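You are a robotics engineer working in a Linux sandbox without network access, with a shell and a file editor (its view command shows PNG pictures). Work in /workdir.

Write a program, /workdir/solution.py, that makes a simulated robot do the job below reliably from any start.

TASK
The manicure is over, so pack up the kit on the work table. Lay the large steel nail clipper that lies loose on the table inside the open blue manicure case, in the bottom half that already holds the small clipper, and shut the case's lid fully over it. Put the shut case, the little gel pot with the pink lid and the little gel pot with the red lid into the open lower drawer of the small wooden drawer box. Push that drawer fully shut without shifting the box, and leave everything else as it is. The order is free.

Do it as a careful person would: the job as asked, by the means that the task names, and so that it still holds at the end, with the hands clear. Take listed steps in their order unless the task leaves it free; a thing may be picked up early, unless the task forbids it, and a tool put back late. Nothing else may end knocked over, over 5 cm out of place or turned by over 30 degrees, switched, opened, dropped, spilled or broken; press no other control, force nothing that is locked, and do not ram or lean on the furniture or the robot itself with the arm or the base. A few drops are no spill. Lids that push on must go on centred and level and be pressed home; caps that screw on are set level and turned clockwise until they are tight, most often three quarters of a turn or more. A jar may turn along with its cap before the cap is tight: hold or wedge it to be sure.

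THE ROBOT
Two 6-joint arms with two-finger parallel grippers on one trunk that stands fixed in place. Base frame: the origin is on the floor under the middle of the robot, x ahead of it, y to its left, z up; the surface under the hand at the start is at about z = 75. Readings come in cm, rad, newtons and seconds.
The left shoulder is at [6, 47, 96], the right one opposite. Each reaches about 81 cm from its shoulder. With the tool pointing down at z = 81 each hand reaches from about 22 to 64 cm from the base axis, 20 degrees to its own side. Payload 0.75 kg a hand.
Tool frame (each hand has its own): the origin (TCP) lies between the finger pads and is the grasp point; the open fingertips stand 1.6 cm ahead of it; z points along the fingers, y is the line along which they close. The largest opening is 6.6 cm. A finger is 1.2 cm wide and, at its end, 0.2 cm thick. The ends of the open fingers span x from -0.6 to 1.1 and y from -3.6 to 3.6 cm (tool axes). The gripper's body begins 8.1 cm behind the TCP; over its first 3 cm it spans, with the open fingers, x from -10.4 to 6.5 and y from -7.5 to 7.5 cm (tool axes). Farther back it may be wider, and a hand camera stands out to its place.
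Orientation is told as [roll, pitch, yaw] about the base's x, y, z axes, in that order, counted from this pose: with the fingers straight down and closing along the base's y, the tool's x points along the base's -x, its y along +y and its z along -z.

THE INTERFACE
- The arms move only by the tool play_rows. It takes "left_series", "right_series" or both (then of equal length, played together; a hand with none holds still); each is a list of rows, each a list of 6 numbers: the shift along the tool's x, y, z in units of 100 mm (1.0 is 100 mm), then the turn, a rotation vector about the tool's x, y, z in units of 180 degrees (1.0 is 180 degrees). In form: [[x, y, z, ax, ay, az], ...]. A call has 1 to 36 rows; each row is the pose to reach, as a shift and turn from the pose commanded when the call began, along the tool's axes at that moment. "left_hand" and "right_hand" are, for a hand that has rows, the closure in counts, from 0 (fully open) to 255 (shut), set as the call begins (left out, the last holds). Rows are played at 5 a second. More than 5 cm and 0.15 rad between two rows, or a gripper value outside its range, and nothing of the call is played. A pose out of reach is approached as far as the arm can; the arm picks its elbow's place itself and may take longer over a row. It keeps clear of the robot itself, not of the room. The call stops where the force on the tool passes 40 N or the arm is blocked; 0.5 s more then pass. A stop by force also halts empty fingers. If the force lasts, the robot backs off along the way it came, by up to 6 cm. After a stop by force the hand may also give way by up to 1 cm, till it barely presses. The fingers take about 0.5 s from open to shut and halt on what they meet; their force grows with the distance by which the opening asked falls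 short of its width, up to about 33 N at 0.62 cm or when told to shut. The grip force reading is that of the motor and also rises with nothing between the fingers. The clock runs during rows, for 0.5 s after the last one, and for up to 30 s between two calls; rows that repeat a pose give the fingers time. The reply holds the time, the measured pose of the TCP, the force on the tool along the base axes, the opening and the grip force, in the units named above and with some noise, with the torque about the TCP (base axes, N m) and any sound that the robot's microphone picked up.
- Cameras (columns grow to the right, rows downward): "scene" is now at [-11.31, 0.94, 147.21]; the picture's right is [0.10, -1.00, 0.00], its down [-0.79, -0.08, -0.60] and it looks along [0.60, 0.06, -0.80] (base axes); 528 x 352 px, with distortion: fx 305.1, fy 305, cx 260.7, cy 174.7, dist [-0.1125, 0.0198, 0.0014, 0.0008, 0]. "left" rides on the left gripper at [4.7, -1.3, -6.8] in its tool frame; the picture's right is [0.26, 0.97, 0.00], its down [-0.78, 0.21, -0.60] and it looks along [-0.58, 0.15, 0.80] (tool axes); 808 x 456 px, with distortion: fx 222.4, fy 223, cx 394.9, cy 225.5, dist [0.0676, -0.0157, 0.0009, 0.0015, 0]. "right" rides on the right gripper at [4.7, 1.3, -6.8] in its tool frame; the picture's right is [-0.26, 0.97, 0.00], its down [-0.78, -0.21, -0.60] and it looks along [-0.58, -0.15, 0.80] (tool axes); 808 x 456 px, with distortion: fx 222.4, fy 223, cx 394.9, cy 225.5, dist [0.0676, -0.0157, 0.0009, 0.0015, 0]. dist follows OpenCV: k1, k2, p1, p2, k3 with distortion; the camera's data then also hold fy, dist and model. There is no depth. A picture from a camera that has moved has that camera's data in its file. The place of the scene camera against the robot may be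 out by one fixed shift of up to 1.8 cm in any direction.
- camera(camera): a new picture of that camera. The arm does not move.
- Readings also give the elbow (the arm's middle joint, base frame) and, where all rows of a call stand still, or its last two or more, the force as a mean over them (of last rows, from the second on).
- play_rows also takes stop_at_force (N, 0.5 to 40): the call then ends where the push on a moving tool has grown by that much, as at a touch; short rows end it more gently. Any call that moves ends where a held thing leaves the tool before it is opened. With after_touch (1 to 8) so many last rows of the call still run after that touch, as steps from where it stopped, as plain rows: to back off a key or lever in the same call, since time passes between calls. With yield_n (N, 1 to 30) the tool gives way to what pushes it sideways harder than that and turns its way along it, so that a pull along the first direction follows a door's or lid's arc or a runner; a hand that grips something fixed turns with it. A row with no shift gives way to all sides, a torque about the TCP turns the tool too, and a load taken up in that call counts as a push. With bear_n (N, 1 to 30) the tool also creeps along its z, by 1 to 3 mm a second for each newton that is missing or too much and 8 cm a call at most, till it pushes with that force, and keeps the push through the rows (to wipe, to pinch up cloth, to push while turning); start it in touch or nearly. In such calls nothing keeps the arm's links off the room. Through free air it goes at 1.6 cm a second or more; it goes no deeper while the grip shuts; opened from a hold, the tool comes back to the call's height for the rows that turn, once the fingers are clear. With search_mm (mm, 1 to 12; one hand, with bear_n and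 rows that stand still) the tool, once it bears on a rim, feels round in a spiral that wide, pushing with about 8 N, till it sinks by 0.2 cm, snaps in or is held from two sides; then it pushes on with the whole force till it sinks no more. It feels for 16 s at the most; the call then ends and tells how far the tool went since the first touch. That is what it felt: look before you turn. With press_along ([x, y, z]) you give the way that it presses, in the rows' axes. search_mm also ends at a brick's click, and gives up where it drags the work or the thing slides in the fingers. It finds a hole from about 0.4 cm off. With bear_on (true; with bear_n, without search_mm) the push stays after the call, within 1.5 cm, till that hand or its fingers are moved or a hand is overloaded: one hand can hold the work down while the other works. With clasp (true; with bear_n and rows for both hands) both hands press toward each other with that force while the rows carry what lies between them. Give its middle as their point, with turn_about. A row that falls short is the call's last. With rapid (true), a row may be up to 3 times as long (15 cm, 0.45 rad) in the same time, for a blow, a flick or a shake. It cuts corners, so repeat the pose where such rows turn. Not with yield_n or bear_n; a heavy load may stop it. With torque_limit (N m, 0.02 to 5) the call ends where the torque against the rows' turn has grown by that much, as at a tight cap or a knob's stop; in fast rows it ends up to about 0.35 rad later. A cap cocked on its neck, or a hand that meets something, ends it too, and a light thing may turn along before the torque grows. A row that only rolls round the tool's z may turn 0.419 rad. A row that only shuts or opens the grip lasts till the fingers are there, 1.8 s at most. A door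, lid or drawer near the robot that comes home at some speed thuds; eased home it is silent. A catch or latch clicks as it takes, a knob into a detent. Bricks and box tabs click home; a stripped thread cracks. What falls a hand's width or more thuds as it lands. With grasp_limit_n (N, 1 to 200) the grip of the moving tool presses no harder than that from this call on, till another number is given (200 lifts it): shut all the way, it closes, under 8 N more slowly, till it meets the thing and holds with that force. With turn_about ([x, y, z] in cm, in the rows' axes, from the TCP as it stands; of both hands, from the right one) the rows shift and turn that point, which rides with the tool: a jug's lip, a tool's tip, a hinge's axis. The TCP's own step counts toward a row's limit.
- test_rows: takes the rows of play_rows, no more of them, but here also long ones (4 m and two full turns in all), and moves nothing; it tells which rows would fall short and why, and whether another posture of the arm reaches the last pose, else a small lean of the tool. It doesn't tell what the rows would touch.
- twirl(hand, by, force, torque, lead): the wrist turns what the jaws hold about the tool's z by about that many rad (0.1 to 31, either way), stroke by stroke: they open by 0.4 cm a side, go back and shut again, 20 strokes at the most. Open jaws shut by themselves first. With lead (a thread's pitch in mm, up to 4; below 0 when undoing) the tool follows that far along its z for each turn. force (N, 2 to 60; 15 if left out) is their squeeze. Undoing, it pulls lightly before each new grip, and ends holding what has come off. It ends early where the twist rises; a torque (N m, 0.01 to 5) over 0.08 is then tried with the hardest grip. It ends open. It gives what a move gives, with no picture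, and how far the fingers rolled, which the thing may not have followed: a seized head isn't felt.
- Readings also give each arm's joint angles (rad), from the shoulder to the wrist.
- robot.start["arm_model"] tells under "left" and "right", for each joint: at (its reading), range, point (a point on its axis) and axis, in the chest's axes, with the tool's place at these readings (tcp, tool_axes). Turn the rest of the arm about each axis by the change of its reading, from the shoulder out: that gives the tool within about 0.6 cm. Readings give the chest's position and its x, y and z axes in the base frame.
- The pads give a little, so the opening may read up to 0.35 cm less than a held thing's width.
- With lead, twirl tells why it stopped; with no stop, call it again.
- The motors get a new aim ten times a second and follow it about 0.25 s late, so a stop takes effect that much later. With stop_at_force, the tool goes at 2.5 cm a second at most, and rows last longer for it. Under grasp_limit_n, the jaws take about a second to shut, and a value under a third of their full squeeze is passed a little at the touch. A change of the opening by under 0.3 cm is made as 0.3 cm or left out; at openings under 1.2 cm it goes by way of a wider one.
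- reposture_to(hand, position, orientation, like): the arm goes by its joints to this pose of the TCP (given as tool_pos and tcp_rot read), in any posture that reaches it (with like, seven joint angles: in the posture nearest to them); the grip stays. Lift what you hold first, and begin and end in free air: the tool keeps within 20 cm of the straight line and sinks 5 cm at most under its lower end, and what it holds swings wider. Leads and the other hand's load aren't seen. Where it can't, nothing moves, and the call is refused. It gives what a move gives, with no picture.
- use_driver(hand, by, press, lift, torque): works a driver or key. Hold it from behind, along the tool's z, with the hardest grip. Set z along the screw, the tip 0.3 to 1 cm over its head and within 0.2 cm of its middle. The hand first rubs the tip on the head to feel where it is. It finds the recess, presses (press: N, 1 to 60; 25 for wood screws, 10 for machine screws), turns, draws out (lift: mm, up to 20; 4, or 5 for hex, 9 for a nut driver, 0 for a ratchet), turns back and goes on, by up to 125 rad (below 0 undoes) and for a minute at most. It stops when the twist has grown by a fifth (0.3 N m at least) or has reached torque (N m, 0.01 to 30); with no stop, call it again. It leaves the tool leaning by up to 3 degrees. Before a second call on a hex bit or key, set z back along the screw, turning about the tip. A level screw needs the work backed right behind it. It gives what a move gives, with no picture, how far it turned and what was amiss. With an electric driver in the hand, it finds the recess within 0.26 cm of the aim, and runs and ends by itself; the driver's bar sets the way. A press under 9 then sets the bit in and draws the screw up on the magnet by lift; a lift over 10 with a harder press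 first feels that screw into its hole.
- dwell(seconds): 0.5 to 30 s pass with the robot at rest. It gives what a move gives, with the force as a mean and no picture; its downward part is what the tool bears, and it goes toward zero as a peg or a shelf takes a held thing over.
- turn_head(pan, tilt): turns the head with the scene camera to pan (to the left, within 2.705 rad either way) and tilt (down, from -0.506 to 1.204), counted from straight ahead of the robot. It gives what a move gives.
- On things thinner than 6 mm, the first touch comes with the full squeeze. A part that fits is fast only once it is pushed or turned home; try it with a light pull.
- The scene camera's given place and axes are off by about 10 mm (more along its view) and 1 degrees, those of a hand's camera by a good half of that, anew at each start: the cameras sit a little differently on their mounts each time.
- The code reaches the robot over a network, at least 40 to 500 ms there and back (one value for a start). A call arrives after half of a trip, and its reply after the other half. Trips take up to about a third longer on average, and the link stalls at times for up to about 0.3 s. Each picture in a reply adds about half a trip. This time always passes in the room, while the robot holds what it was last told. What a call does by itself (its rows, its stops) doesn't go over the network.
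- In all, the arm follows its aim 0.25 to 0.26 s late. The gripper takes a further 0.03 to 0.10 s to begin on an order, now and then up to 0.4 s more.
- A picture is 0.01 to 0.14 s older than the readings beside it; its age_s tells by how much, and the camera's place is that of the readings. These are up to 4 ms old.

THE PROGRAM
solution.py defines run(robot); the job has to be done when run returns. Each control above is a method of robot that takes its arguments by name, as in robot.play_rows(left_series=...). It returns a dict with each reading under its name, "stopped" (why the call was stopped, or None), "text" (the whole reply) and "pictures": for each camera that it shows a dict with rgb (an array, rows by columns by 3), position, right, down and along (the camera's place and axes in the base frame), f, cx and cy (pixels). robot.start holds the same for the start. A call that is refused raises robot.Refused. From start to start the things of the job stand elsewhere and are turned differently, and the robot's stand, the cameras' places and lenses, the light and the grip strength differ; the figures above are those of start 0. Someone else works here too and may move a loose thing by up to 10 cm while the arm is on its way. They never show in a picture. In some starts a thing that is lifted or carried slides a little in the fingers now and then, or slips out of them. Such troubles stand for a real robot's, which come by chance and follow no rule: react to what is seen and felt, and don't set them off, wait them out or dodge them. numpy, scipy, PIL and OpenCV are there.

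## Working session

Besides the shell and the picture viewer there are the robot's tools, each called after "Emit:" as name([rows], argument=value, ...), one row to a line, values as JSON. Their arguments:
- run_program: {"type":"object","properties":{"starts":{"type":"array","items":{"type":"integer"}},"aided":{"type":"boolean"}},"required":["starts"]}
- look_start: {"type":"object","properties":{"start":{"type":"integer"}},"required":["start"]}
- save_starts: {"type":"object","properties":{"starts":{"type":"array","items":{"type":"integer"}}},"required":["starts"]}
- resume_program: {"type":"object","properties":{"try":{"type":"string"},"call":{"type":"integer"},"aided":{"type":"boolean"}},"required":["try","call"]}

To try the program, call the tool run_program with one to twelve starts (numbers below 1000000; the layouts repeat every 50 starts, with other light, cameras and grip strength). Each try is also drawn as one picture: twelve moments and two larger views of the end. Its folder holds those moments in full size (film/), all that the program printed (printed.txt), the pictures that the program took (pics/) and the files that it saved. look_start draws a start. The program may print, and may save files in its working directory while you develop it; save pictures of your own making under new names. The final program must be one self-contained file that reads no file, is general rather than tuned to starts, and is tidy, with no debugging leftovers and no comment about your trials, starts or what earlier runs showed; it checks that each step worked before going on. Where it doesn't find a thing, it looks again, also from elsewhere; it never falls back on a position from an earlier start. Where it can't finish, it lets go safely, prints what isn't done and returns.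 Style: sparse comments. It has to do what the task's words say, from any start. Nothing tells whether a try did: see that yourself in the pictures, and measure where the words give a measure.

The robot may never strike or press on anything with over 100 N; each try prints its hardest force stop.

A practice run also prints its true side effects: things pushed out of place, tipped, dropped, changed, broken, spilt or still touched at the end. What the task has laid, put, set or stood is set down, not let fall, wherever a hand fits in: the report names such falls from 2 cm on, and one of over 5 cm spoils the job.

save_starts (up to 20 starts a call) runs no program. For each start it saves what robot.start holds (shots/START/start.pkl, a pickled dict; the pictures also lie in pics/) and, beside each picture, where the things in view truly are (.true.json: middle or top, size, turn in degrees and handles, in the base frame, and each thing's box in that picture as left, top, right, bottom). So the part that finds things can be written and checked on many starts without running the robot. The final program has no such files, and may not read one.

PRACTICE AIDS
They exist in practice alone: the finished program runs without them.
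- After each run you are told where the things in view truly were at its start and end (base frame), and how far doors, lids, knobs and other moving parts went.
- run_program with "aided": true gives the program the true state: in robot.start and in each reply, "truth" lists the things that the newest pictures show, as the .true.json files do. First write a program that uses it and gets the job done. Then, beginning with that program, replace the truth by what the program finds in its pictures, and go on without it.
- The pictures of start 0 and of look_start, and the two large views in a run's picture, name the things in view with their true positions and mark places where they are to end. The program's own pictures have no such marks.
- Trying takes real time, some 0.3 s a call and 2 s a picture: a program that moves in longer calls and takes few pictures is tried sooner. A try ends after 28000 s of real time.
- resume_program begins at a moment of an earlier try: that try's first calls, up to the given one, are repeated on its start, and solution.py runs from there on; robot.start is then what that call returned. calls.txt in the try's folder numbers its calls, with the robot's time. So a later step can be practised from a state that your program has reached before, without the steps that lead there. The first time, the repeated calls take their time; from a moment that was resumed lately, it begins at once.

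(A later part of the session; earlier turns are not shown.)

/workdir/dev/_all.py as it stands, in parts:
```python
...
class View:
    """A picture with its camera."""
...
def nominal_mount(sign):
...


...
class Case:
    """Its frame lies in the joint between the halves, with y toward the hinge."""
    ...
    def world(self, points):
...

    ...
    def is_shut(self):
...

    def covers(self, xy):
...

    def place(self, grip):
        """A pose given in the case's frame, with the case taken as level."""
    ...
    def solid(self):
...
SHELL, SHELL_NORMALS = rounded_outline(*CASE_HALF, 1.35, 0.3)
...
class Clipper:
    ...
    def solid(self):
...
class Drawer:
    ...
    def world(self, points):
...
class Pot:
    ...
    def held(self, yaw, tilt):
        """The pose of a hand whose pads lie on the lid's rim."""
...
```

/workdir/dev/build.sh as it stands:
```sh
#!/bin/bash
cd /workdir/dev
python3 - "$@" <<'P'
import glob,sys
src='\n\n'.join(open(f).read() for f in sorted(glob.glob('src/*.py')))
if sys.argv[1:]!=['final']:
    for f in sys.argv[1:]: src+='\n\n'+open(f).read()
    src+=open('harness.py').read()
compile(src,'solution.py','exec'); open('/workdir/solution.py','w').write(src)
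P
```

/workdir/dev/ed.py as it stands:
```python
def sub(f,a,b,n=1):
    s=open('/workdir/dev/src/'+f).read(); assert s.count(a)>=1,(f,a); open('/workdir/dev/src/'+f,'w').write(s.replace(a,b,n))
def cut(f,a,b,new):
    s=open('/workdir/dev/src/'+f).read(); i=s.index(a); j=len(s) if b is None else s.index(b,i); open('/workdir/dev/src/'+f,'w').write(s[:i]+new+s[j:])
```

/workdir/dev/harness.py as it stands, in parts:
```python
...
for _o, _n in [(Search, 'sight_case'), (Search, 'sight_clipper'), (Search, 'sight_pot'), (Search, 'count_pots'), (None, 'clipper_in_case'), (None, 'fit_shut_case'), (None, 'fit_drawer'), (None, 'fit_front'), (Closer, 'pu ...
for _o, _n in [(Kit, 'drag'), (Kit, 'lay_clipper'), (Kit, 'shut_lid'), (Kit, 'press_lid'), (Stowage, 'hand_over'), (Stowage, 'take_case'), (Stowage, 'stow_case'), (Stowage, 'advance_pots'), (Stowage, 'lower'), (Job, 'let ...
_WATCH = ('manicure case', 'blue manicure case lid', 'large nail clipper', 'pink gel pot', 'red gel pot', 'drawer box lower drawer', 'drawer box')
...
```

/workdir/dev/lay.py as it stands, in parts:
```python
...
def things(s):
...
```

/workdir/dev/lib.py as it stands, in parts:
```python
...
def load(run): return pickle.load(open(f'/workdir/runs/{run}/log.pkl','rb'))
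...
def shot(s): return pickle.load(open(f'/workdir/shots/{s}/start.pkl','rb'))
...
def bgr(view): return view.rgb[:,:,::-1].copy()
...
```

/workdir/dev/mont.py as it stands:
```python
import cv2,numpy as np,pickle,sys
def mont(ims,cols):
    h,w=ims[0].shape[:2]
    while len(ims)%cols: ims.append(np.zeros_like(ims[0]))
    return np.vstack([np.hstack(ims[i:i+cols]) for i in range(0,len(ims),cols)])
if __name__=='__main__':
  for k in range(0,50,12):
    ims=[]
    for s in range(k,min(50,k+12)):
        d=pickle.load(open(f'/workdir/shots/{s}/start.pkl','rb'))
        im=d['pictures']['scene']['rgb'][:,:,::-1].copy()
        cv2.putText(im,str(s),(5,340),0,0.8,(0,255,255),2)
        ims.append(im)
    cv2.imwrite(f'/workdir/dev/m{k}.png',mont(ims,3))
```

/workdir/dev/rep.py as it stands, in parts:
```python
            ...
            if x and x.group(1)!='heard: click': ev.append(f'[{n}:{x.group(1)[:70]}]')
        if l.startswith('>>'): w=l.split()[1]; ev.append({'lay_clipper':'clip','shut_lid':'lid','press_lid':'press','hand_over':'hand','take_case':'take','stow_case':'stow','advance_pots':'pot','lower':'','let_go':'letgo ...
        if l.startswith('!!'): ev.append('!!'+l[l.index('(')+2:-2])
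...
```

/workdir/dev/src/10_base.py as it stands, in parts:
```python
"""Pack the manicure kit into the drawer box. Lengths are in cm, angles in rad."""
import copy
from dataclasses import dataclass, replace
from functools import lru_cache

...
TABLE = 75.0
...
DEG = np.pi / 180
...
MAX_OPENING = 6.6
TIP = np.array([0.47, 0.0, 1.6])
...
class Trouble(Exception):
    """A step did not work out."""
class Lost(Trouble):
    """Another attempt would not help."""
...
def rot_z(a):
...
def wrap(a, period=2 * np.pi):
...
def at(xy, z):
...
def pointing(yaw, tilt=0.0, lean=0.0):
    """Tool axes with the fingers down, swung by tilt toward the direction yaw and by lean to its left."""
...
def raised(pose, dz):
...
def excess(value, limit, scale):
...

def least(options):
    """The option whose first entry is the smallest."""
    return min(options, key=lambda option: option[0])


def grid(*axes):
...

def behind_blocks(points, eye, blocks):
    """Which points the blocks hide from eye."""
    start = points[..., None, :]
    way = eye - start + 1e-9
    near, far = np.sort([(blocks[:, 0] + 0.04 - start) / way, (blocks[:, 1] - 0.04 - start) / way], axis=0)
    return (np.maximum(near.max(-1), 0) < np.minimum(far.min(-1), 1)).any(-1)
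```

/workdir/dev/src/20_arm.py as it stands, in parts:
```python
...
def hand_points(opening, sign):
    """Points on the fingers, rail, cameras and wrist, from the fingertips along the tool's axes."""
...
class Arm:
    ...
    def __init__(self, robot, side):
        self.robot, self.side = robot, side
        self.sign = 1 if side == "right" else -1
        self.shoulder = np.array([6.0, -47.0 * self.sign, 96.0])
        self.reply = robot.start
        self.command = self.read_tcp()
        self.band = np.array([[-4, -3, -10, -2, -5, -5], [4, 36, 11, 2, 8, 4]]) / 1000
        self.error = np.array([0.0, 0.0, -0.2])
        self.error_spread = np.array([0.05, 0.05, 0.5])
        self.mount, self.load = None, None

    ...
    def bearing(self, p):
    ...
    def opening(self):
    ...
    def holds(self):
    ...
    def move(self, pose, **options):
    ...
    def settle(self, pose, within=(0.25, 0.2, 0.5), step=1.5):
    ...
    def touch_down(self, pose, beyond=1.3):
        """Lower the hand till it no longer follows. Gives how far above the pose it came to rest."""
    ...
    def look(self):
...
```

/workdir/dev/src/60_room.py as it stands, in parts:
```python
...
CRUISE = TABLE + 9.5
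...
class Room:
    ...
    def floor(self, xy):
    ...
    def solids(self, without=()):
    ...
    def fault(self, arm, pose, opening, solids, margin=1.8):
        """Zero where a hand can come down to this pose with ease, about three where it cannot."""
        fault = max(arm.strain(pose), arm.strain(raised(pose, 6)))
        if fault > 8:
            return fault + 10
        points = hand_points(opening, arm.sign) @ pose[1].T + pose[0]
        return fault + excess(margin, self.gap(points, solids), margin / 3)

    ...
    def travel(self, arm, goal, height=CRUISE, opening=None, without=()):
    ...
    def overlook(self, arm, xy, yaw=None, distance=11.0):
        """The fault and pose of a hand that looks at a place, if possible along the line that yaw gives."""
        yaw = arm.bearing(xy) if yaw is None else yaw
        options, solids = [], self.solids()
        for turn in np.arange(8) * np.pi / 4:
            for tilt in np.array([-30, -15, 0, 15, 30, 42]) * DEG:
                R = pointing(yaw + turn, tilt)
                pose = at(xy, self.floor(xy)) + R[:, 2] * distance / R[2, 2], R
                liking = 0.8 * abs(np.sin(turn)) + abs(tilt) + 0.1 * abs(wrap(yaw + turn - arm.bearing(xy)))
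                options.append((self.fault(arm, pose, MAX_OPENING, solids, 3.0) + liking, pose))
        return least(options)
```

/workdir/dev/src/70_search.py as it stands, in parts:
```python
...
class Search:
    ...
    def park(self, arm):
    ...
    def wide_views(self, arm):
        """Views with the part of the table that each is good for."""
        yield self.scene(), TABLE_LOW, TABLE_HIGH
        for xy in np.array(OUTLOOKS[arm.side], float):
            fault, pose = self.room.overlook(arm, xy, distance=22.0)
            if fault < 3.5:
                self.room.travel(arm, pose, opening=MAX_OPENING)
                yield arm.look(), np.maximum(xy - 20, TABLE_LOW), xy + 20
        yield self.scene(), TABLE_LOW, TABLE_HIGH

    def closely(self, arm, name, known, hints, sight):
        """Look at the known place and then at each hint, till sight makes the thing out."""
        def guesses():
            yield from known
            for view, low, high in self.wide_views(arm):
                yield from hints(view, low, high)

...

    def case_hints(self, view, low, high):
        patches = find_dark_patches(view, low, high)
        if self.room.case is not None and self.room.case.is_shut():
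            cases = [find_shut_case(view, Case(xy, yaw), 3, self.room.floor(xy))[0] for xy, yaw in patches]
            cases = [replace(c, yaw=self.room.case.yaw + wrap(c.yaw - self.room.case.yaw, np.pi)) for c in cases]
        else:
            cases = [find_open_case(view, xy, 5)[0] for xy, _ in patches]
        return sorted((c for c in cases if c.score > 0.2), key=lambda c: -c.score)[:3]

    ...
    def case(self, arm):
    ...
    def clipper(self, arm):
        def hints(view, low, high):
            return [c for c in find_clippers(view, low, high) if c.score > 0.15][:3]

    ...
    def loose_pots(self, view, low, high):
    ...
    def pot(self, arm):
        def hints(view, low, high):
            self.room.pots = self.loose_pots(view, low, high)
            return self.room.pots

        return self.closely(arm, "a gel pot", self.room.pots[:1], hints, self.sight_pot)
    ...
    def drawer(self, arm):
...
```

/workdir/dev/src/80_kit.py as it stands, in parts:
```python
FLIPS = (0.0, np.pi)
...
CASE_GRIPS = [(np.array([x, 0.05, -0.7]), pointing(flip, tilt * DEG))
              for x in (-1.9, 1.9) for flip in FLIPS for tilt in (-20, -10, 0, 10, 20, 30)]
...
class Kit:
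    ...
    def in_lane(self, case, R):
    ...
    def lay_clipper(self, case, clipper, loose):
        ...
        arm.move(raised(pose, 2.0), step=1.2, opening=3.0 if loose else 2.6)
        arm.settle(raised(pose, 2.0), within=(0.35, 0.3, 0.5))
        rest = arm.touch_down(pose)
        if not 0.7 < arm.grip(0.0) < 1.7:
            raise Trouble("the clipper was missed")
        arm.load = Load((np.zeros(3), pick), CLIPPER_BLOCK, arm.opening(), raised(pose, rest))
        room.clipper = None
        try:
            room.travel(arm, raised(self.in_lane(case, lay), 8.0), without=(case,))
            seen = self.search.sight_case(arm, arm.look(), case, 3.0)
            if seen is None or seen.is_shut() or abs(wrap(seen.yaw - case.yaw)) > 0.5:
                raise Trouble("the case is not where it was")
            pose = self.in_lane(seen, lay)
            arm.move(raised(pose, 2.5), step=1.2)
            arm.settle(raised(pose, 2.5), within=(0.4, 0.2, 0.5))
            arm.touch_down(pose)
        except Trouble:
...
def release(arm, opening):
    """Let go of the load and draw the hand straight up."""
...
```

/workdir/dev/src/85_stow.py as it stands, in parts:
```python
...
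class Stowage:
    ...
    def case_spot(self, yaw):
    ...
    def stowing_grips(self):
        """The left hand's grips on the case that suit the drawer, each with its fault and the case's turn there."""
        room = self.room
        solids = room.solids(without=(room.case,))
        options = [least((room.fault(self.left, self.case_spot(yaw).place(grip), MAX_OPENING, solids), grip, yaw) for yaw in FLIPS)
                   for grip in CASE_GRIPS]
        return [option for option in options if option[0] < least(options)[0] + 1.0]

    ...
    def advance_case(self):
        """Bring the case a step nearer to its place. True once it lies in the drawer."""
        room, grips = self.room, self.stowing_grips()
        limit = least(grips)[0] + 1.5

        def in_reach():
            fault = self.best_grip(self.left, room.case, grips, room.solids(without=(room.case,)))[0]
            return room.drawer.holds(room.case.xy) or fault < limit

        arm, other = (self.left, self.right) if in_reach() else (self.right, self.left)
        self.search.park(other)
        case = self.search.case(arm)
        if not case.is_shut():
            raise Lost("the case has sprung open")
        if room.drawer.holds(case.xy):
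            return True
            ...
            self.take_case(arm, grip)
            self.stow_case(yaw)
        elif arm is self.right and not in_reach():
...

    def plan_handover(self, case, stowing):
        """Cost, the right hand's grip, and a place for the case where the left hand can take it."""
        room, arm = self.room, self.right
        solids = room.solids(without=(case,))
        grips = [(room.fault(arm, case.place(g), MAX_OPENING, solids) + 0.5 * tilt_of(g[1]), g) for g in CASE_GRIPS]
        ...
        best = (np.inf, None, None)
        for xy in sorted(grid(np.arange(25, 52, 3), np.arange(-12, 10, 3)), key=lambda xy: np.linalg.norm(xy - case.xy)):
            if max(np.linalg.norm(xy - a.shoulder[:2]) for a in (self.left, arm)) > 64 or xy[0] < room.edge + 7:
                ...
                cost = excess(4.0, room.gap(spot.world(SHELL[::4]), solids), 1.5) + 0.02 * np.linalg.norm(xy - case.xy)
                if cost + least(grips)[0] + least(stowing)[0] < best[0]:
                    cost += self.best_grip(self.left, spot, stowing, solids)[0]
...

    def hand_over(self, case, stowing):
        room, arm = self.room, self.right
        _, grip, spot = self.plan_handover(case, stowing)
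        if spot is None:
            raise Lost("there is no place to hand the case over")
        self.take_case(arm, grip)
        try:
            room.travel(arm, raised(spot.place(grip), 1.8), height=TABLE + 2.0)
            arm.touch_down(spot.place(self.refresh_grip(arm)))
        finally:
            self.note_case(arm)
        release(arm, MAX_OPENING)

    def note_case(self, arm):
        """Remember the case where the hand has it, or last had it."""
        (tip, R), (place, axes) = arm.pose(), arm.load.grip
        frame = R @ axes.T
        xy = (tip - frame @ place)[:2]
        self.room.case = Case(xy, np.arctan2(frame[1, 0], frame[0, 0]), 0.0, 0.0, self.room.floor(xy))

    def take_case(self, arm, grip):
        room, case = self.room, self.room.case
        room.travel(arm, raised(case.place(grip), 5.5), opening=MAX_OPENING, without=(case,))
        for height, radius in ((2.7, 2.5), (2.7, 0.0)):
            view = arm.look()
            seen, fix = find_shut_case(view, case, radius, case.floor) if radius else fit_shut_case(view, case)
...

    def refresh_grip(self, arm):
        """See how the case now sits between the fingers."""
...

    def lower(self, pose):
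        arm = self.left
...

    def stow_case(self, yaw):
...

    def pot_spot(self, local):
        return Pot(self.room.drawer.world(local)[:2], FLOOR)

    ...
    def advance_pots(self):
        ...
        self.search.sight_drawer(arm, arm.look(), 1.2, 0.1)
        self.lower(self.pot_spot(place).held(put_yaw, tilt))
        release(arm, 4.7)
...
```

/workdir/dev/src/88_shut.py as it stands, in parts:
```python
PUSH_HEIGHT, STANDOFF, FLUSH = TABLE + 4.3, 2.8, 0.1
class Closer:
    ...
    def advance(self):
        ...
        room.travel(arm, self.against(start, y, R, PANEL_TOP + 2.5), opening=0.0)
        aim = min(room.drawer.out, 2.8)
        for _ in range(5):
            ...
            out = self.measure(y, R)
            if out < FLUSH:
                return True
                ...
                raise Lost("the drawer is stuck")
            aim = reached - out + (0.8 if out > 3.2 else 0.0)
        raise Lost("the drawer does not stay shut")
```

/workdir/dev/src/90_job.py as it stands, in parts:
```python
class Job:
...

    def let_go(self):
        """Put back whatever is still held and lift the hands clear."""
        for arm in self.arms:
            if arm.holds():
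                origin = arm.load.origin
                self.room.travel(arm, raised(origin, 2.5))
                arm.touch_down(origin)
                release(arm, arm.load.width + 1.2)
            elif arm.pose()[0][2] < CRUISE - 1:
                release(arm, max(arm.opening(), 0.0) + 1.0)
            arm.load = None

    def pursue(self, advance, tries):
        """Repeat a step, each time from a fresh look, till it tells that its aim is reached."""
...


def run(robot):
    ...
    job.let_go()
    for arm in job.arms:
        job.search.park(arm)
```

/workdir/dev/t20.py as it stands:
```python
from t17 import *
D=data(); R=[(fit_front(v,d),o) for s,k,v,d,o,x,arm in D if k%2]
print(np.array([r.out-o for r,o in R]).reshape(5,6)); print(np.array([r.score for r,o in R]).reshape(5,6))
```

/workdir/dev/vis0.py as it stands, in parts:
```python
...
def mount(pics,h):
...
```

```bash
cd /workdir/dev; cat t17.py; time python3 t20.py
```

```text
from lib import *
def data():
  D=[]
  for s in (44,13,0,28,45):
    L=load(f'013_start{s}'); y,R,xy,yaw,err,mount=L[0]['x']; arm=Arm(Fake(L[0]),'left'); arm.mount=mount; arm.error=err; arm.error_spread=np.array([.025,.025,.4])
    C=[x for x in L[1:] if x['call'][1]=='camera' and 'left' in x['pictures']][-12:]
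    for k,x in enumerate(C):
        arm.reply=x['state']; T=truth(x)
        D.append((s,k,arm.view(x['pictures']['left']),Drawer(xy,yaw,0),T['drawer box lower drawer']['now'],T['drawer box lower drawer']['centre'][0],copy.copy(arm)))
  return D
if __name__=='__main__':
  D=data(); ims=[]
  for s,k,v,d,o,x,arm in D:
    if k in (1,5,11) and s in (44,13,0):
        im=bgr(v)[:260,100:700].copy(); cv2.putText(im,f'{s} {k} out {o}',(4,20),0,.6,(0,255,255),2); ims.append(im)
  cv2.imwrite('a.png',mont(ims,3))
  for s in (44,13,0,28,45): print(s,[(o,round(x+o,1)) for ss,k,v,d,o,x,a in D if ss==s and k%2])
[[ 0.09  0.05  0.02  0.   -0.    0.  ]
 [ 0.07  0.06  0.01  0.01  0.01  0.01]
 [ 0.07  0.03  0.03  0.03  0.01  0.01]
 [ 0.05  0.08  0.01  0.02  0.01  0.01]
 [ 0.09  0.06  0.04  0.01  0.01  0.01]]
[[0.74 0.72 0.73 0.71 0.7  0.71]
 [0.76 0.78 0.76 0.72 0.75 0.74]
 [0.77 0.77 0.77 0.73 0.74 0.72]
 [0.77 0.54 0.74 0.76 0.75 0.75]
 [0.75 0.71 0.71 0.65 0.68 0.68]]
real	0m6.371s
user	0m6.191s
sys	0m0.275s
```

```bash
cd /workdir/dev; cat > t23.py <<'EOF'
from lib import *
from lay import things
import collections
N=collections.defaultdict(list)
for s in range(50):
    T=things(s); d=np.array(T['inside of the drawer box lower drawer']['top'][:2])
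    for n,t in T.items():
        c=t.get('centre') or t.get('top')
        N[n].append([*(np.array(c[:2])-d),c[2],*(t.get('size',[0,0,0])+[0])[:3]])
for n,v in N.items():
    v=np.array(v); print(f'{n[:40]:40s}',len(v),v[:,:3].min(0).round(0),v[:,:3].max(0).round(0),v[0,3:])
ims=[bgr(View(shot(s)['pictures']['scene'])) for s in (3,13,44,20)]
cv2.imwrite('a.png',mont([cv2.resize(i,None,fx=1.5,fy=1.5) for i in ims],2))
EOF
python3 t23.py
```

```text
large nail clipper                       42 [-20. -58.  75.] [  7. -30.  75.] [5.2 1.3 0.2]
manicure case                            50 [-22. -45.  76.] [  7. -14.  76.] [10.5  6.   1. ]
blue manicure case lid                   50 [-21. -43.  79.] [  8. -17.  79.] [0. 0. 0.]
inside of the drawer box lower drawer    50 [ 0.  0. 77.] [ 0.  0. 77.] [20.8 12.   0. ]
pink gel pot                             49 [-8. 22. 76.] [-8. 22. 76.] [3.8 3.8 2.1]
red gel pot                              48 [-18.  20.  76.] [-18.  20.  76.] [3.8 3.8 2.1]
drawer box lower drawer                  50 [-0.  0. 78.] [-0.  0. 78.] [0. 0. 0.]
blue set small nail clipper lever        42 [-21. -44.  76.] [  6. -20.  76.] [0. 0. 0.]
blue set small clipper elastic           35 [-21. -45.  76.] [  6. -20.  76.] [0. 0. 0.]
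blue set spare elastic                   36 [-21. -46.  76.] [  5. -18.  76.] [0. 0. 0.]
blue set large clipper elastic           41 [-23. -47.  76.] [  6. -17.  76.] [0. 0. 0.]
blue case clasp button                   34 [-24. -47.  76.] [  6. -15.  76.] [0. 0. 0.]
blue set large nail clipper lever        13 [-17. -55.  75.] [  4. -32.  75.] [0. 0. 0.]
blue set large nail clipper jaw          12 [-17. -59.  75.] [  4. -33.  75.] [0. 0. 0.]
red gel pot lid                          24 [-18.  20.  77.] [-18.  20.  77.] [3.8 3.8 1. ]
drawer box upper drawer                  25 [14.  0. 84.] [14.  0. 84.] [0. 0. 0.]
pink gel pot lid                         22 [-8. 22. 77.] [-8. 22. 77.] [3.8 3.8 1. ]
blue set small nail clipper jaw          35 [-21. -43.  76.] [  6. -20.  76.] [0. 0. 0.]
small nail clipper                       20 [-22. -42.  76.] [  3. -22.  76.] [4.8 1.  0.2]
blue set ear pick elastic                23 [-18. -43.  80.] [  7. -17.  80.] [0. 0. 0.]
blue set tweezers elastic                24 [-18. -43.  79.] [  8. -17.  79.] [0. 0. 0.]
blue set file elastic                    25 [-19. -43.  78.] [  8. -17.  78.] [0. 0. 0.]
small drawer box                         7 [16.  0. 82.] [16.  0. 82.] [27.  19.  14.2]
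silver ring                              10 [ 2. 23. 75.] [ 2. 23. 75.] [2.6 2.3 0.5]
lid                                      10 [10. 22. 80.] [10. 22. 80.] [7.2 7.2 1. ]
blue set pusher elastic                  11 [-17. -38.  81.] [  5. -17.  81.] [0. 0. 0.]
gold ring                                6 [ 1. 26. 75.] [ 1. 26. 75.] [2.6 2.3 0.5]
body butter jar                          5 [10. 22. 78.] [10. 22. 78.] [6.4 6.4 4.9]
ear pick                                 1 [ 15. -25.  75.] [ 15. -25.  75.] [6.3 0.4 0.1]
```

View /workdir/dev/a.png

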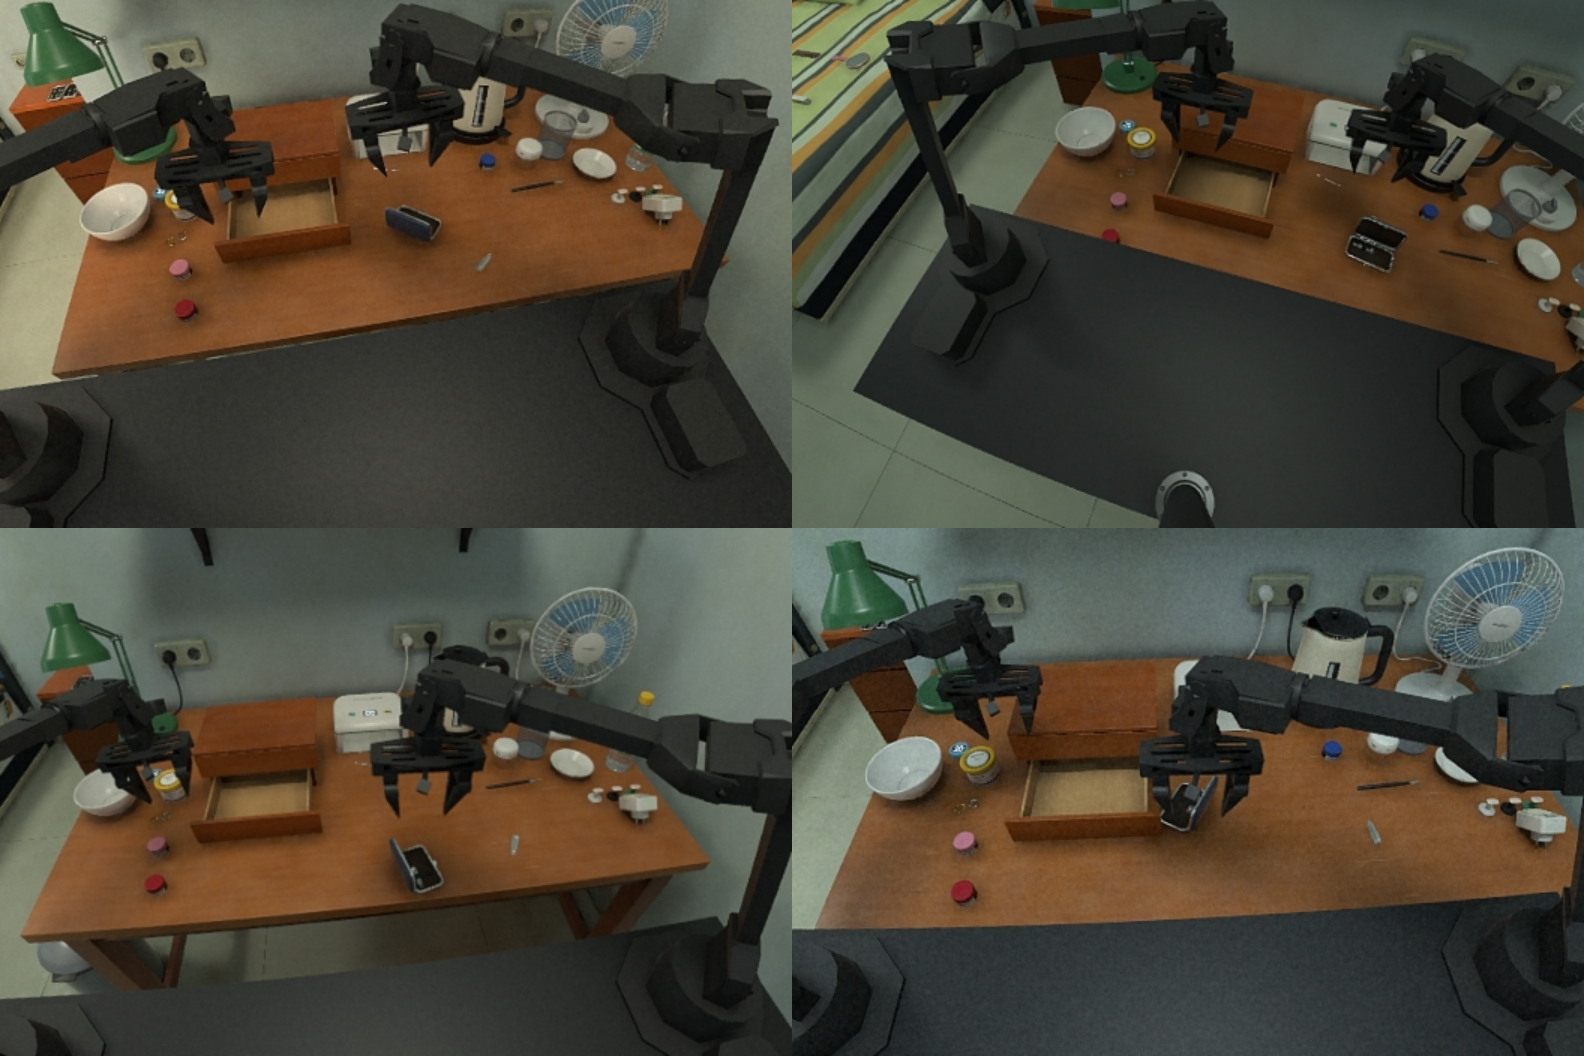

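```bash
cd /workdir/dev; cat > e2.py <<'EOF'
from ed import *
# convex faults
sub('10_base.py', 'def least(options):', '''def steep(fault):
    return fault + max(0.0, fault - 2.0) ** 2


def least(options):''')
sub('10_base.py', '''.min()


def behind_blocks''', '''.min()

    def hides(self, points, eye):
        return behind_blocks((points - self.origin) @ rot_z(self.yaw), (eye - self.origin) @ rot_z(self.yaw), self.blocks)


def behind_blocks''')
sub('60_room.py', '''about three where it cannot."""''', '''about four where it cannot."""''')
sub('60_room.py', '''            return fault + 10
        points = hand_points(opening, arm.sign) @ pose[1].T + pose[0]
        return fault + excess(margin, self.gap(points, solids), margin / 3)''', '''            return steep(fault) + 10
        points = hand_points(opening, arm.sign) @ pose[1].T + pose[0]
        return steep(fault) + steep(excess(margin, self.gap(points, solids), margin / 3))''')
cut('60_room.py', '        options, solids = [], self.solids()', None, '''        options, solids = [], self.solids()
        target = at(xy, self.floor(xy) + 0.4) + grid([-2, 0, 2], [-2, 0, 2], [0])
        screens = [self.case.solid()] if self.case is not None and not self.case.is_shut() and not self.case.covers(xy) else []
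        for turn in np.arange(8) * np.pi / 4:
            for tilt in np.array([-30, -15, 0, 15, 30, 42]) * DEG:
                R = pointing(yaw + turn, tilt)
                pose = at(xy, self.floor(xy)) + R[:, 2] * distance / R[2, 2], R
                liking = 0.8 * abs(np.sin(turn)) + abs(tilt) + 0.1 * abs(wrap(yaw + turn - arm.bearing(xy)))
                hidden = sum(screen.hides(target, pose[0] + R @ (arm.mount[0] - TIP)).mean() for screen in screens)
                options.append((self.fault(arm, pose, MAX_OPENING, solids, 3.0) + liking + 4 * hidden, pose))
        return least(options)
''')
sub('20_arm.py', 'self.mount, self.load = None, None', 'self.mount, self.load = nominal_mount(self.sign), None')
sub('70_search.py', 'if fault < 3.5:', 'if fault < 5:')
cut('70_search.py', '        def guesses():', '    def case_hints', '''        guesses, views, tried = list(known), self.wide_views(arm), []

        def visits(guess):
            return sum(np.linalg.norm(guess.xy - xy) < 3 for xy in tried)

        while len(tried) < 12:
            if not guesses:
                wide = next(views, None)
                if wide is None:
                    break
                guesses = list(hints(*wide))
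                continue
            guess = guesses.pop(0)
            yaw = guess.yaw + visits(guess) * 0.9 if isinstance(guess, Case) else arm.bearing(guess.xy) + visits(guess) * 1.5
            fault, pose = self.room.overlook(arm, guess.xy, yaw)
            if visits(guess) > 2 or fault > 20:
                continue
            tried.append(guess.xy)
            self.room.travel(arm, pose, opening=MAX_OPENING)
            view = arm.look()
            thing = sight(arm, view, guess)
            if thing is not None:
                return thing
            guesses = [hint for hint in hints(view, guess.xy - 14, guess.xy + 14) if visits(hint) < 2][:1] + guesses
        raise Lost(f"{name} is not to be found within the {arm.side} hand's reach")

''')
sub('70_search.py', "if c.score > 0.15][:3]", "if c.score > 0.15 and not self.room.case.covers(c.xy)][:3]")
sub('70_search.py', '''            self.room.pots = self.loose_pots(view, low, high)
            return self.room.pots
''', '''            self.room.pots = self.loose_pots(view, low, high)
            return list(self.room.pots)
''')
# handover
sub('85_stow.py', '''        options = [least((room.fault(self.left, self.case_spot(yaw).place(grip), MAX_OPENING, solids), grip, yaw) for yaw in FLIPS)
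                   for grip in CASE_GRIPS]
        return [option for option in options if option[0] < least(options)[0] + 1.0]''', '''        options = [least((room.fault(self.left, self.case_spot(yaw).place(grip), MAX_OPENING, solids), grip, yaw) for yaw in FLIPS)
                   for grip in CASE_GRIPS]
        return [option for option in options if option[0] < least(options)[0] + 2.0]''')
cut('85_stow.py', '        for xy in sorted(grid(np.arange(25', '                if cost + least(grips)[0] + least(stowing)', '''        for xy in sorted(grid(np.arange(24, 52, 2), np.arange(-16, 10, 2)), key=lambda xy: np.linalg.norm(xy - case.xy)):
            if max(np.linalg.norm(xy - a.shoulder[:2]) for a in (self.left, arm)) > 70 or room.drawer.holds(xy):
                continue
            for yaw in np.arange(0, np.pi, np.pi / 8):
                spot = Case(xy, yaw, 0.0, 0.0)
                outline = spot.world(SHELL[::4])
                gap = room.gap(outline, solids)
                if gap < 2.5 or outline[:, 0].min() < room.edge + 1.5:
                    continue
                cost = excess(4.0, gap, 1.5) + 0.02 * np.linalg.norm(xy - case.xy)
''')
cut('85_stow.py', '        room, arm = self.room, self.right\n        _, grip, spot', '    def take_case', '''        _, grip, spot = self.plan_handover(case, stowing)
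        if spot is None:
            raise Lost("there is no place to hand the case over")
        self.take_case(self.right, grip)
        self.set_case(self.right, spot, 2.5)

    def set_case(self, arm, spot, rise):
        try:
            self.room.travel(arm, raised(spot.place(arm.load.grip), rise), height=TABLE + 2.0)
            self.lower(arm, spot.place(self.refresh_grip(arm)), rise - 0.5)
        except Trouble:
            self.note_case(arm.load.origin if arm.holds() else arm.pose(), arm.load.grip)
            raise
        self.note_case(arm.pose(), arm.load.grip)
        release(arm, MAX_OPENING)

    def note_case(self, pose, grip):
        """Remember the case where a hand at this pose leaves it."""
        frame = pose[1] @ grip[1].T
        xy = (pose[0] - frame @ grip[0])[:2]
        self.room.case = Case(xy, np.arctan2(frame[1, 0], frame[0, 0]), 0.0, 0.0, self.room.floor(xy))

''')
cut('85_stow.py', '    def lower(self, pose):', '    def pot_spot', '''    def lower(self, arm, pose, rise):
        arm.move(raised(pose, rise), step=1.5)
        arm.settle(raised(pose, rise), within=(0.4, 0.4, 0.8))
        if arm.touch_down(pose) > 1.4:
            raise Trouble("the load does not get down to its place")

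''')
sub('85_stow.py', 'self.stow_case(yaw)', 'self.set_case(arm, self.case_spot(yaw), 7.5)')
sub('85_stow.py', 'self.lower(self.pot_spot(place).held(put_yaw, tilt))', 'self.lower(arm, self.pot_spot(place).held(put_yaw, tilt), 7.0)')
sub('88_shut.py', 'aim = min(room.drawer.out, 2.8)', 'aim, before = min(room.drawer.out, 2.8), np.inf')
sub('88_shut.py', 'if out < FLUSH:', 'if out < FLUSH or before - 0.08 < out < 0.35:')
sub('88_shut.py', 'aim = reached - out + (0.8 if out > 3.2 else 0.0)', 'aim, before = reached - out + (0.8 if out > 3.2 else 0.0), out')
sub('80_kit.py', 'room.travel(arm, raised(self.in_lane(case, lay), 8.0), without=(case,))', 'room.travel(arm, raised(self.in_lane(case, lay), 8.0), without=(case,))')
cut('90_job.py', '    def let_go(self):', '    def pursue', '''    def let_go(self):
        """Put back whatever is still held and lift the hands clear."""
        for arm in self.arms:
            with suppress(Trouble):
                if arm.holds():
                    self.room.travel(arm, raised(arm.load.origin, 2.5))
                    arm.touch_down(arm.load.origin)
            with suppress(Trouble):
                if arm.holds() or arm.pose()[0][2] < CRUISE - 1:
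                    release(arm, max(arm.opening(), 0.0) + 1.2)
            arm.load = None

''')
sub('90_job.py', '''    for arm in job.arms:
        job.search.park(arm)''', '''    for arm in job.arms:
        with suppress(Trouble):
            job.search.park(arm)''')
sub('10_base.py', 'import copy\n', 'import copy\nfrom contextlib import suppress\n')
EOF
python3 e2.py; sed -i "s/(Stowage, 'stow_case')/(Stowage, 'set_case')/" harness.py; sed -i "s/'stow_case':'stow'/'set_case':'set'/" rep.py; time python3 t16.py
```

```text
 0 look 0.0 0.3 awk 0.0 | stow 0.9 direct 9.0 over 1.5 [ 32 -12] 112 t0 | 0.0 pot 0.4 t-20 240>210 | 0.0 pot 0.7 t10 210>180 2s
 1 look 0.0 0.0 awk 0.0 | stow 0.4 direct 9.0 over 0.8 [30  0] 90 t0 | 0.0 pot 0.5 t-20 300>210 | 0.0 pot 0.7 t10 210>180 3s
 2 look 0.1 0.0 awk 1.1 | stow 0.4 direct 9.0 over 0.8 [34 -2] 0 t0 | 0.0 pot 0.5 t-20 300>210 | 0.0 pot 0.7 t10 210>180 3s
 3 look 0.0 0.0 awk 0.5 | stow 0.9 direct 9.0 over 1.2 [ 36 -10] 112 t0 | 0.0 pot 0.4 t-20 240>210 | 0.0 pot 0.7 t10 210>180 2s
 4 look 0.1 0.0 awk 0.0 | stow 0.4 direct 0.9 | 0.0 pot 0.5 t-20 300>210 | 0.0 pot 0.7 t10 210>180 1s
 5 look 0.0 0.0 awk 0.8 | stow 0.5 direct 9.0 over 1.1 [30  0] 90 t0 | 0.0 pot 0.5 t-20 300>210 | 0.0 pot 0.7 t10 210>180 2s
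 6 look 0.1 0.0 awk 0.9 | stow 0.4 direct 3.6 over 0.6 [34 -2] 0 t0 | 0.0 pot 0.5 t-20 300>210 | 0.0 pot 0.7 t10 210>180 3s
 7 look 0.0 0.0 awk 0.5 | stow 0.5 direct 9.0 over 1.0 [34 -2] 0 t0 | 0.0 pot 0.4 t-20 270>210 | 0.0 pot 0.7 t10 210>180 3s
 8 look 0.1 0.0 awk 0.0 | stow 0.4 direct 9.0 over 0.7 [34 -2] 0 t0 | 0.0 pot 0.4 t-20 270>210 | 0.0 pot 0.7 t10 210>180 3s
 9 look 0.1 0.0 awk 1.3 drag [0 4] f0.0 l0 t0 awk 0.3 | stow 0.4 direct 9.0 over 1.2 [ 32 -12] 112 t0 | 0.3 pot 1.4 t-20 0>210 | 0.0 pot 0.7 t10 210>180 4s
10 look 0.1 0.0 awk 1.4 drag [-3  2] f0.0 l0 t0 awk 0.2 | stow 0.5 direct 9.0 over 1.0 [30  0] 90 t0 | 0.0 pot 0.5 t-20 300>210 | 0.0 pot 0.7 t10 210>180 3s
11 look 0.0 0.0 awk 0.5 | stow 0.4 direct 9.0 over 0.9 [28  0] 90 t10 | 0.0 pot 0.5 t-20 300>210 | 0.0 pot 0.7 t10 210>180 2s
12 look 0.3 0.0 awk 0.9 | stow 0.5 direct 9.0 over 1.0 [34 -2] 0 t10 | 0.0 pot 0.4 t-20 270>210 | 0.0 pot 0.7 t10 210>180 2s
13 look 0.1 0.0 awk 0.3 | stow 0.4 direct 9.0 over 1.3 [ 28 -12] 90 t0 | 0.3 pot 1.4 t-20 0>210 | 0.0 pot 0.7 t10 210>180 2s
14 look 0.0 0.0 awk 0.3 | stow 0.4 direct 9.0 over 0.7 [30  0] 90 t0 | 0.0 pot 0.5 t-20 300>210 | 0.0 pot 0.7 t10 210>180 3s
15 look 0.7 0.0 awk 14.2 drag [  0 -16] f0.3 l0 t15 awk 0.0 | stow 0.4 direct 9.0 over 0.8 [30  0] 90 t0 | 0.0 pot 0.5 t-20 300>210 | 0.0 pot 0.7 t10 210>180 3s
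16 look 0.0 0.0 awk 0.3 | stow 0.5 direct 9.0 over 1.0 [34 -2] 0 t0 | 0.0 pot 0.4 t-20 270>210 | 0.0 pot 0.7 t10 210>180 3s
17 look 0.1 0.0 awk 0.5 | stow 0.4 direct 9.0 over 1.1 [28 -8] 68 t0 | 0.3 pot 1.4 t-20 0>210 | 0.0 pot 0.7 t10 210>180 2s
18 look 0.1 0.0 awk 0.9 | stow 0.4 direct 9.0 over 0.9 [30  0] 90 t0 | 0.0 pot 0.5 t-20 300>210 | 0.0 pot 0.7 t10 210>180 3s
19 look 0.3 0.3 awk 0.2 | stow 0.9 direct 9.0 over 1.3 [ 36 -10] 112 t0 | 0.0 pot 0.4 t-20 240>210 | 0.0 pot 0.7 t10 210>180 2s
20 look 0.9 0.0 awk 6.6 drag [ 0 -8] f0.0 l0 t0 awk 0.3 | stow 0.4 direct 9.0 over 0.8 [30  0] 90 t0 | 0.0 pot 0.5 t-20 300>210 | 0.0 pot 0.7 t10 210>180 3s
21 look 0.1 0.0 awk 0.4 | stow 0.5 direct 9.0 over 1.2 [28  0] 90 t10 | 0.0 pot 0.5 t-20 300>210 | 0.0 pot 0.7 t10 210>180 2s
22 look 0.3 0.0 awk 2.8 drag [-4 -7] f0.3 l0 t15 awk 0.0 | stow 0.5 direct 9.0 over 1.0 [30  0] 90 t0 | 0.0 pot 0.5 t-20 300>210 | 0.0 pot 0.7 t10 210>180 2s
23 look 0.1 0.3 awk 0.3 | stow 0.9 direct 9.0 over 1.3 [ 32 -12] 112 t0 | 0.0 pot 0.4 t-20 240>210 | 0.0 pot 0.7 t10 210>180 2s
24 look 0.9 0.0 awk 41.5 drag [ -6 -10] f1.0 l20 t0 awk 0.0 | stow 0.5 direct 8.7 over 0.9 [34 -2] 0 t0 | 0.0 pot 0.4 t-20 270>210 | 0.0 pot 0.7 t10 210>180 3s
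25 look 0.1 0.0 awk 0.2 | stow 0.9 direct 9.0 over 1.2 [ 36 -10] 112 t0 | 0.0 pot 0.4 t-20 240>210 | 0.0 pot 1.6 t10 210>180 2s
26 look 0.1 0.0 awk 0.0 | stow 0.4 direct 2.0 over 0.6 [28  0] 90 t0 | 0.0 pot 0.5 t-20 300>210 | 0.0 pot 0.7 t10 210>180 2s
27 look 0.6 0.0 awk 1.6 drag [-4 -7] f0.3 l0 t15 awk 0.0 | stow 0.4 direct 9.0 over 0.8 [30  0] 90 t0 | 0.0 pot 0.5 t-20 300>210 | 0.0 pot 0.7 t10 210>180 3s
28 look 0.5 0.0 awk 0.8 | stow 0.4 direct 1.8 | 0.3 pot 1.4 t-20 0>210 | 0.0 pot 0.7 t10 210>180 1s
29 look 0.2 0.0 awk 0.0 | stow 0.4 direct 5.5 over 0.7 [34 -2] 0 t0 | 0.0 pot 0.5 t-20 300>210 | 0.0 pot 0.7 t10 210>180 3s
30 look 0.0 0.0 awk 0.0 | stow 0.5 direct 9.0 over 0.9 [30  0] 90 t0 | 0.0 pot 0.5 t-20 300>210 | 0.0 pot 0.7 t10 210>180 2s
31 look 1.2 0.0 awk 37.9 drag [-10  -6] f0.5 l-10 t0 awk 0.0 | stow 0.4 direct 6.9 over 0.7 [34 -2] 0 t0 | 0.0 pot 0.4 t-20 270>210 | 0.0 pot 0.7 t10 210>180 3s
32 look 0.4 0.0 awk 6.2 drag [-8  0] f0.5 l10 t0 awk 0.0 | stow 0.4 direct 8.6 over 0.8 [30  0] 90 t0 | 0.0 pot 0.5 t-20 300>210 | 0.0 pot 0.7 t10 210>180 3s
33 look 0.0 0.0 awk 0.3 | stow 0.9 direct 9.0 over 1.3 [ 32 -12] 112 t0 | 0.0 pot 0.4 t-20 240>210 | 0.0 pot 0.7 t10 210>180 2s
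34 look 0.1 0.0 awk 0.3 | stow 0.4 direct 4.0 over 0.6 [30  0] 90 t0 | 0.0 pot 0.5 t-20 300>210 | 0.0 pot 0.7 t10 210>180 2s
35 look 0.4 0.0 awk 0.6 | stow 0.4 direct 9.0 over 0.9 [34 -2] 180 t10 | 0.0 pot 0.5 t-20 300>210 | 0.0 pot 0.7 t10 210>180 3s
36 look 0.1 0.0 awk 0.3 | stow 0.4 direct 9.0 over 0.9 [30  0] 90 t0 | 0.0 pot 0.5 t-20 300>210 | 0.0 pot 0.7 t10 210>180 3s
37 look 0.3 0.0 awk 0.3 | stow 0.5 direct 9.0 over 0.7 [34 -2] 0 t0 | 0.0 pot 0.4 t-20 270>210 | 0.0 pot 0.7 t10 210>180 2s
38 look 0.1 0.1 awk 0.0 | stow 0.5 direct 9.0 over 0.8 [30  0] 90 t0 | 0.0 pot 0.5 t-20 300>210 | 0.0 pot 0.7 t10 210>180 2s
39 look 0.1 0.3 awk 1.4 | stow 0.4 direct 9.0 over 1.2 [ 32 -12] 112 t0 | 0.3 pot 1.4 t-20 0>210 | 0.0 pot 0.7 t10 210>180 4s
40 look 0.1 0.0 awk 0.2 | stow 0.5 direct 0.9 | 0.0 pot 0.4 t-20 270>210 | 0.0 pot 0.7 t10 210>180 1s
41 look 0.9 0.0 awk 1.5 drag [ 0 -8] f0.0 l0 t0 awk 0.0 | stow 0.4 direct 9.0 over 1.1 [30  0] 90 t0 | 0.0 pot 0.5 t-20 300>210 | 0.0 pot 0.7 t10 210>180 3s
42 look 0.0 0.0 awk 0.0 | stow 0.5 direct 9.0 over 1.0 [34 -2] 0 t0 | 0.0 pot 0.4 t-20 270>210 | 0.0 pot 0.7 t10 210>180 3s
43 look 0.1 0.0 awk 0.3 | stow 0.4 direct 1.0 | 0.0 pot 0.5 t-20 300>210 | 0.0 pot 0.7 t10 210>180 1s
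44 look 0.1 0.0 awk 0.0 | stow 0.9 direct 9.0 over 1.1 [40 -6] 90 t0 | 0.0 pot 0.6 t-20 90>180 | 0.0 pot 2.0 t0 210>180 2s
45 look 0.0 0.3 awk 1.6 | stow 0.9 direct 5.8 over 1.0 [ 36 -10] 112 t0 | 0.0 pot 0.4 t-20 240>210 | 0.0 pot 1.6 t10 210>180 2s
46 look 0.0 0.0 awk 0.0 | stow 0.4 direct 9.0 over 1.3 [ 32 -12] 112 t0 | 0.3 pot 1.4 t-20 0>210 | 0.0 pot 0.7 t10 210>180 2s
47 look 0.3 0.0 awk 2.2 drag [-8  0] f0.0 l0 t0 awk 0.7 | stow 0.5 direct 9.0 over 1.0 [30  0] 90 t0 | 0.0 pot 0.5 t-20 300>210 | 0.0 pot 0.7 t10 210>180 2s
48 look 0.1 0.0 awk 0.0 | stow 0.4 direct 9.0 over 0.8 [30  0] 90 t0 | 0.0 pot 0.5 t-20 300>210 | 0.0 pot 0.7 t10 210>180 2s
49 look 0.2 0.0 awk 1.8 drag [4 0] f0.0 l0 t0 awk 0.5 | stow 0.5 direct 9.0 over 1.2 [30  0] 90 t0 | 0.0 pot 0.5 t-20 300>210 | 0.0 pot 0.7 t10 210>180 2s
real	0m31.423s
user	1m0.392s
sys	0m0.140s
```

```bash
cd /workdir/dev; ./build.sh
```

```text
(no output)
```

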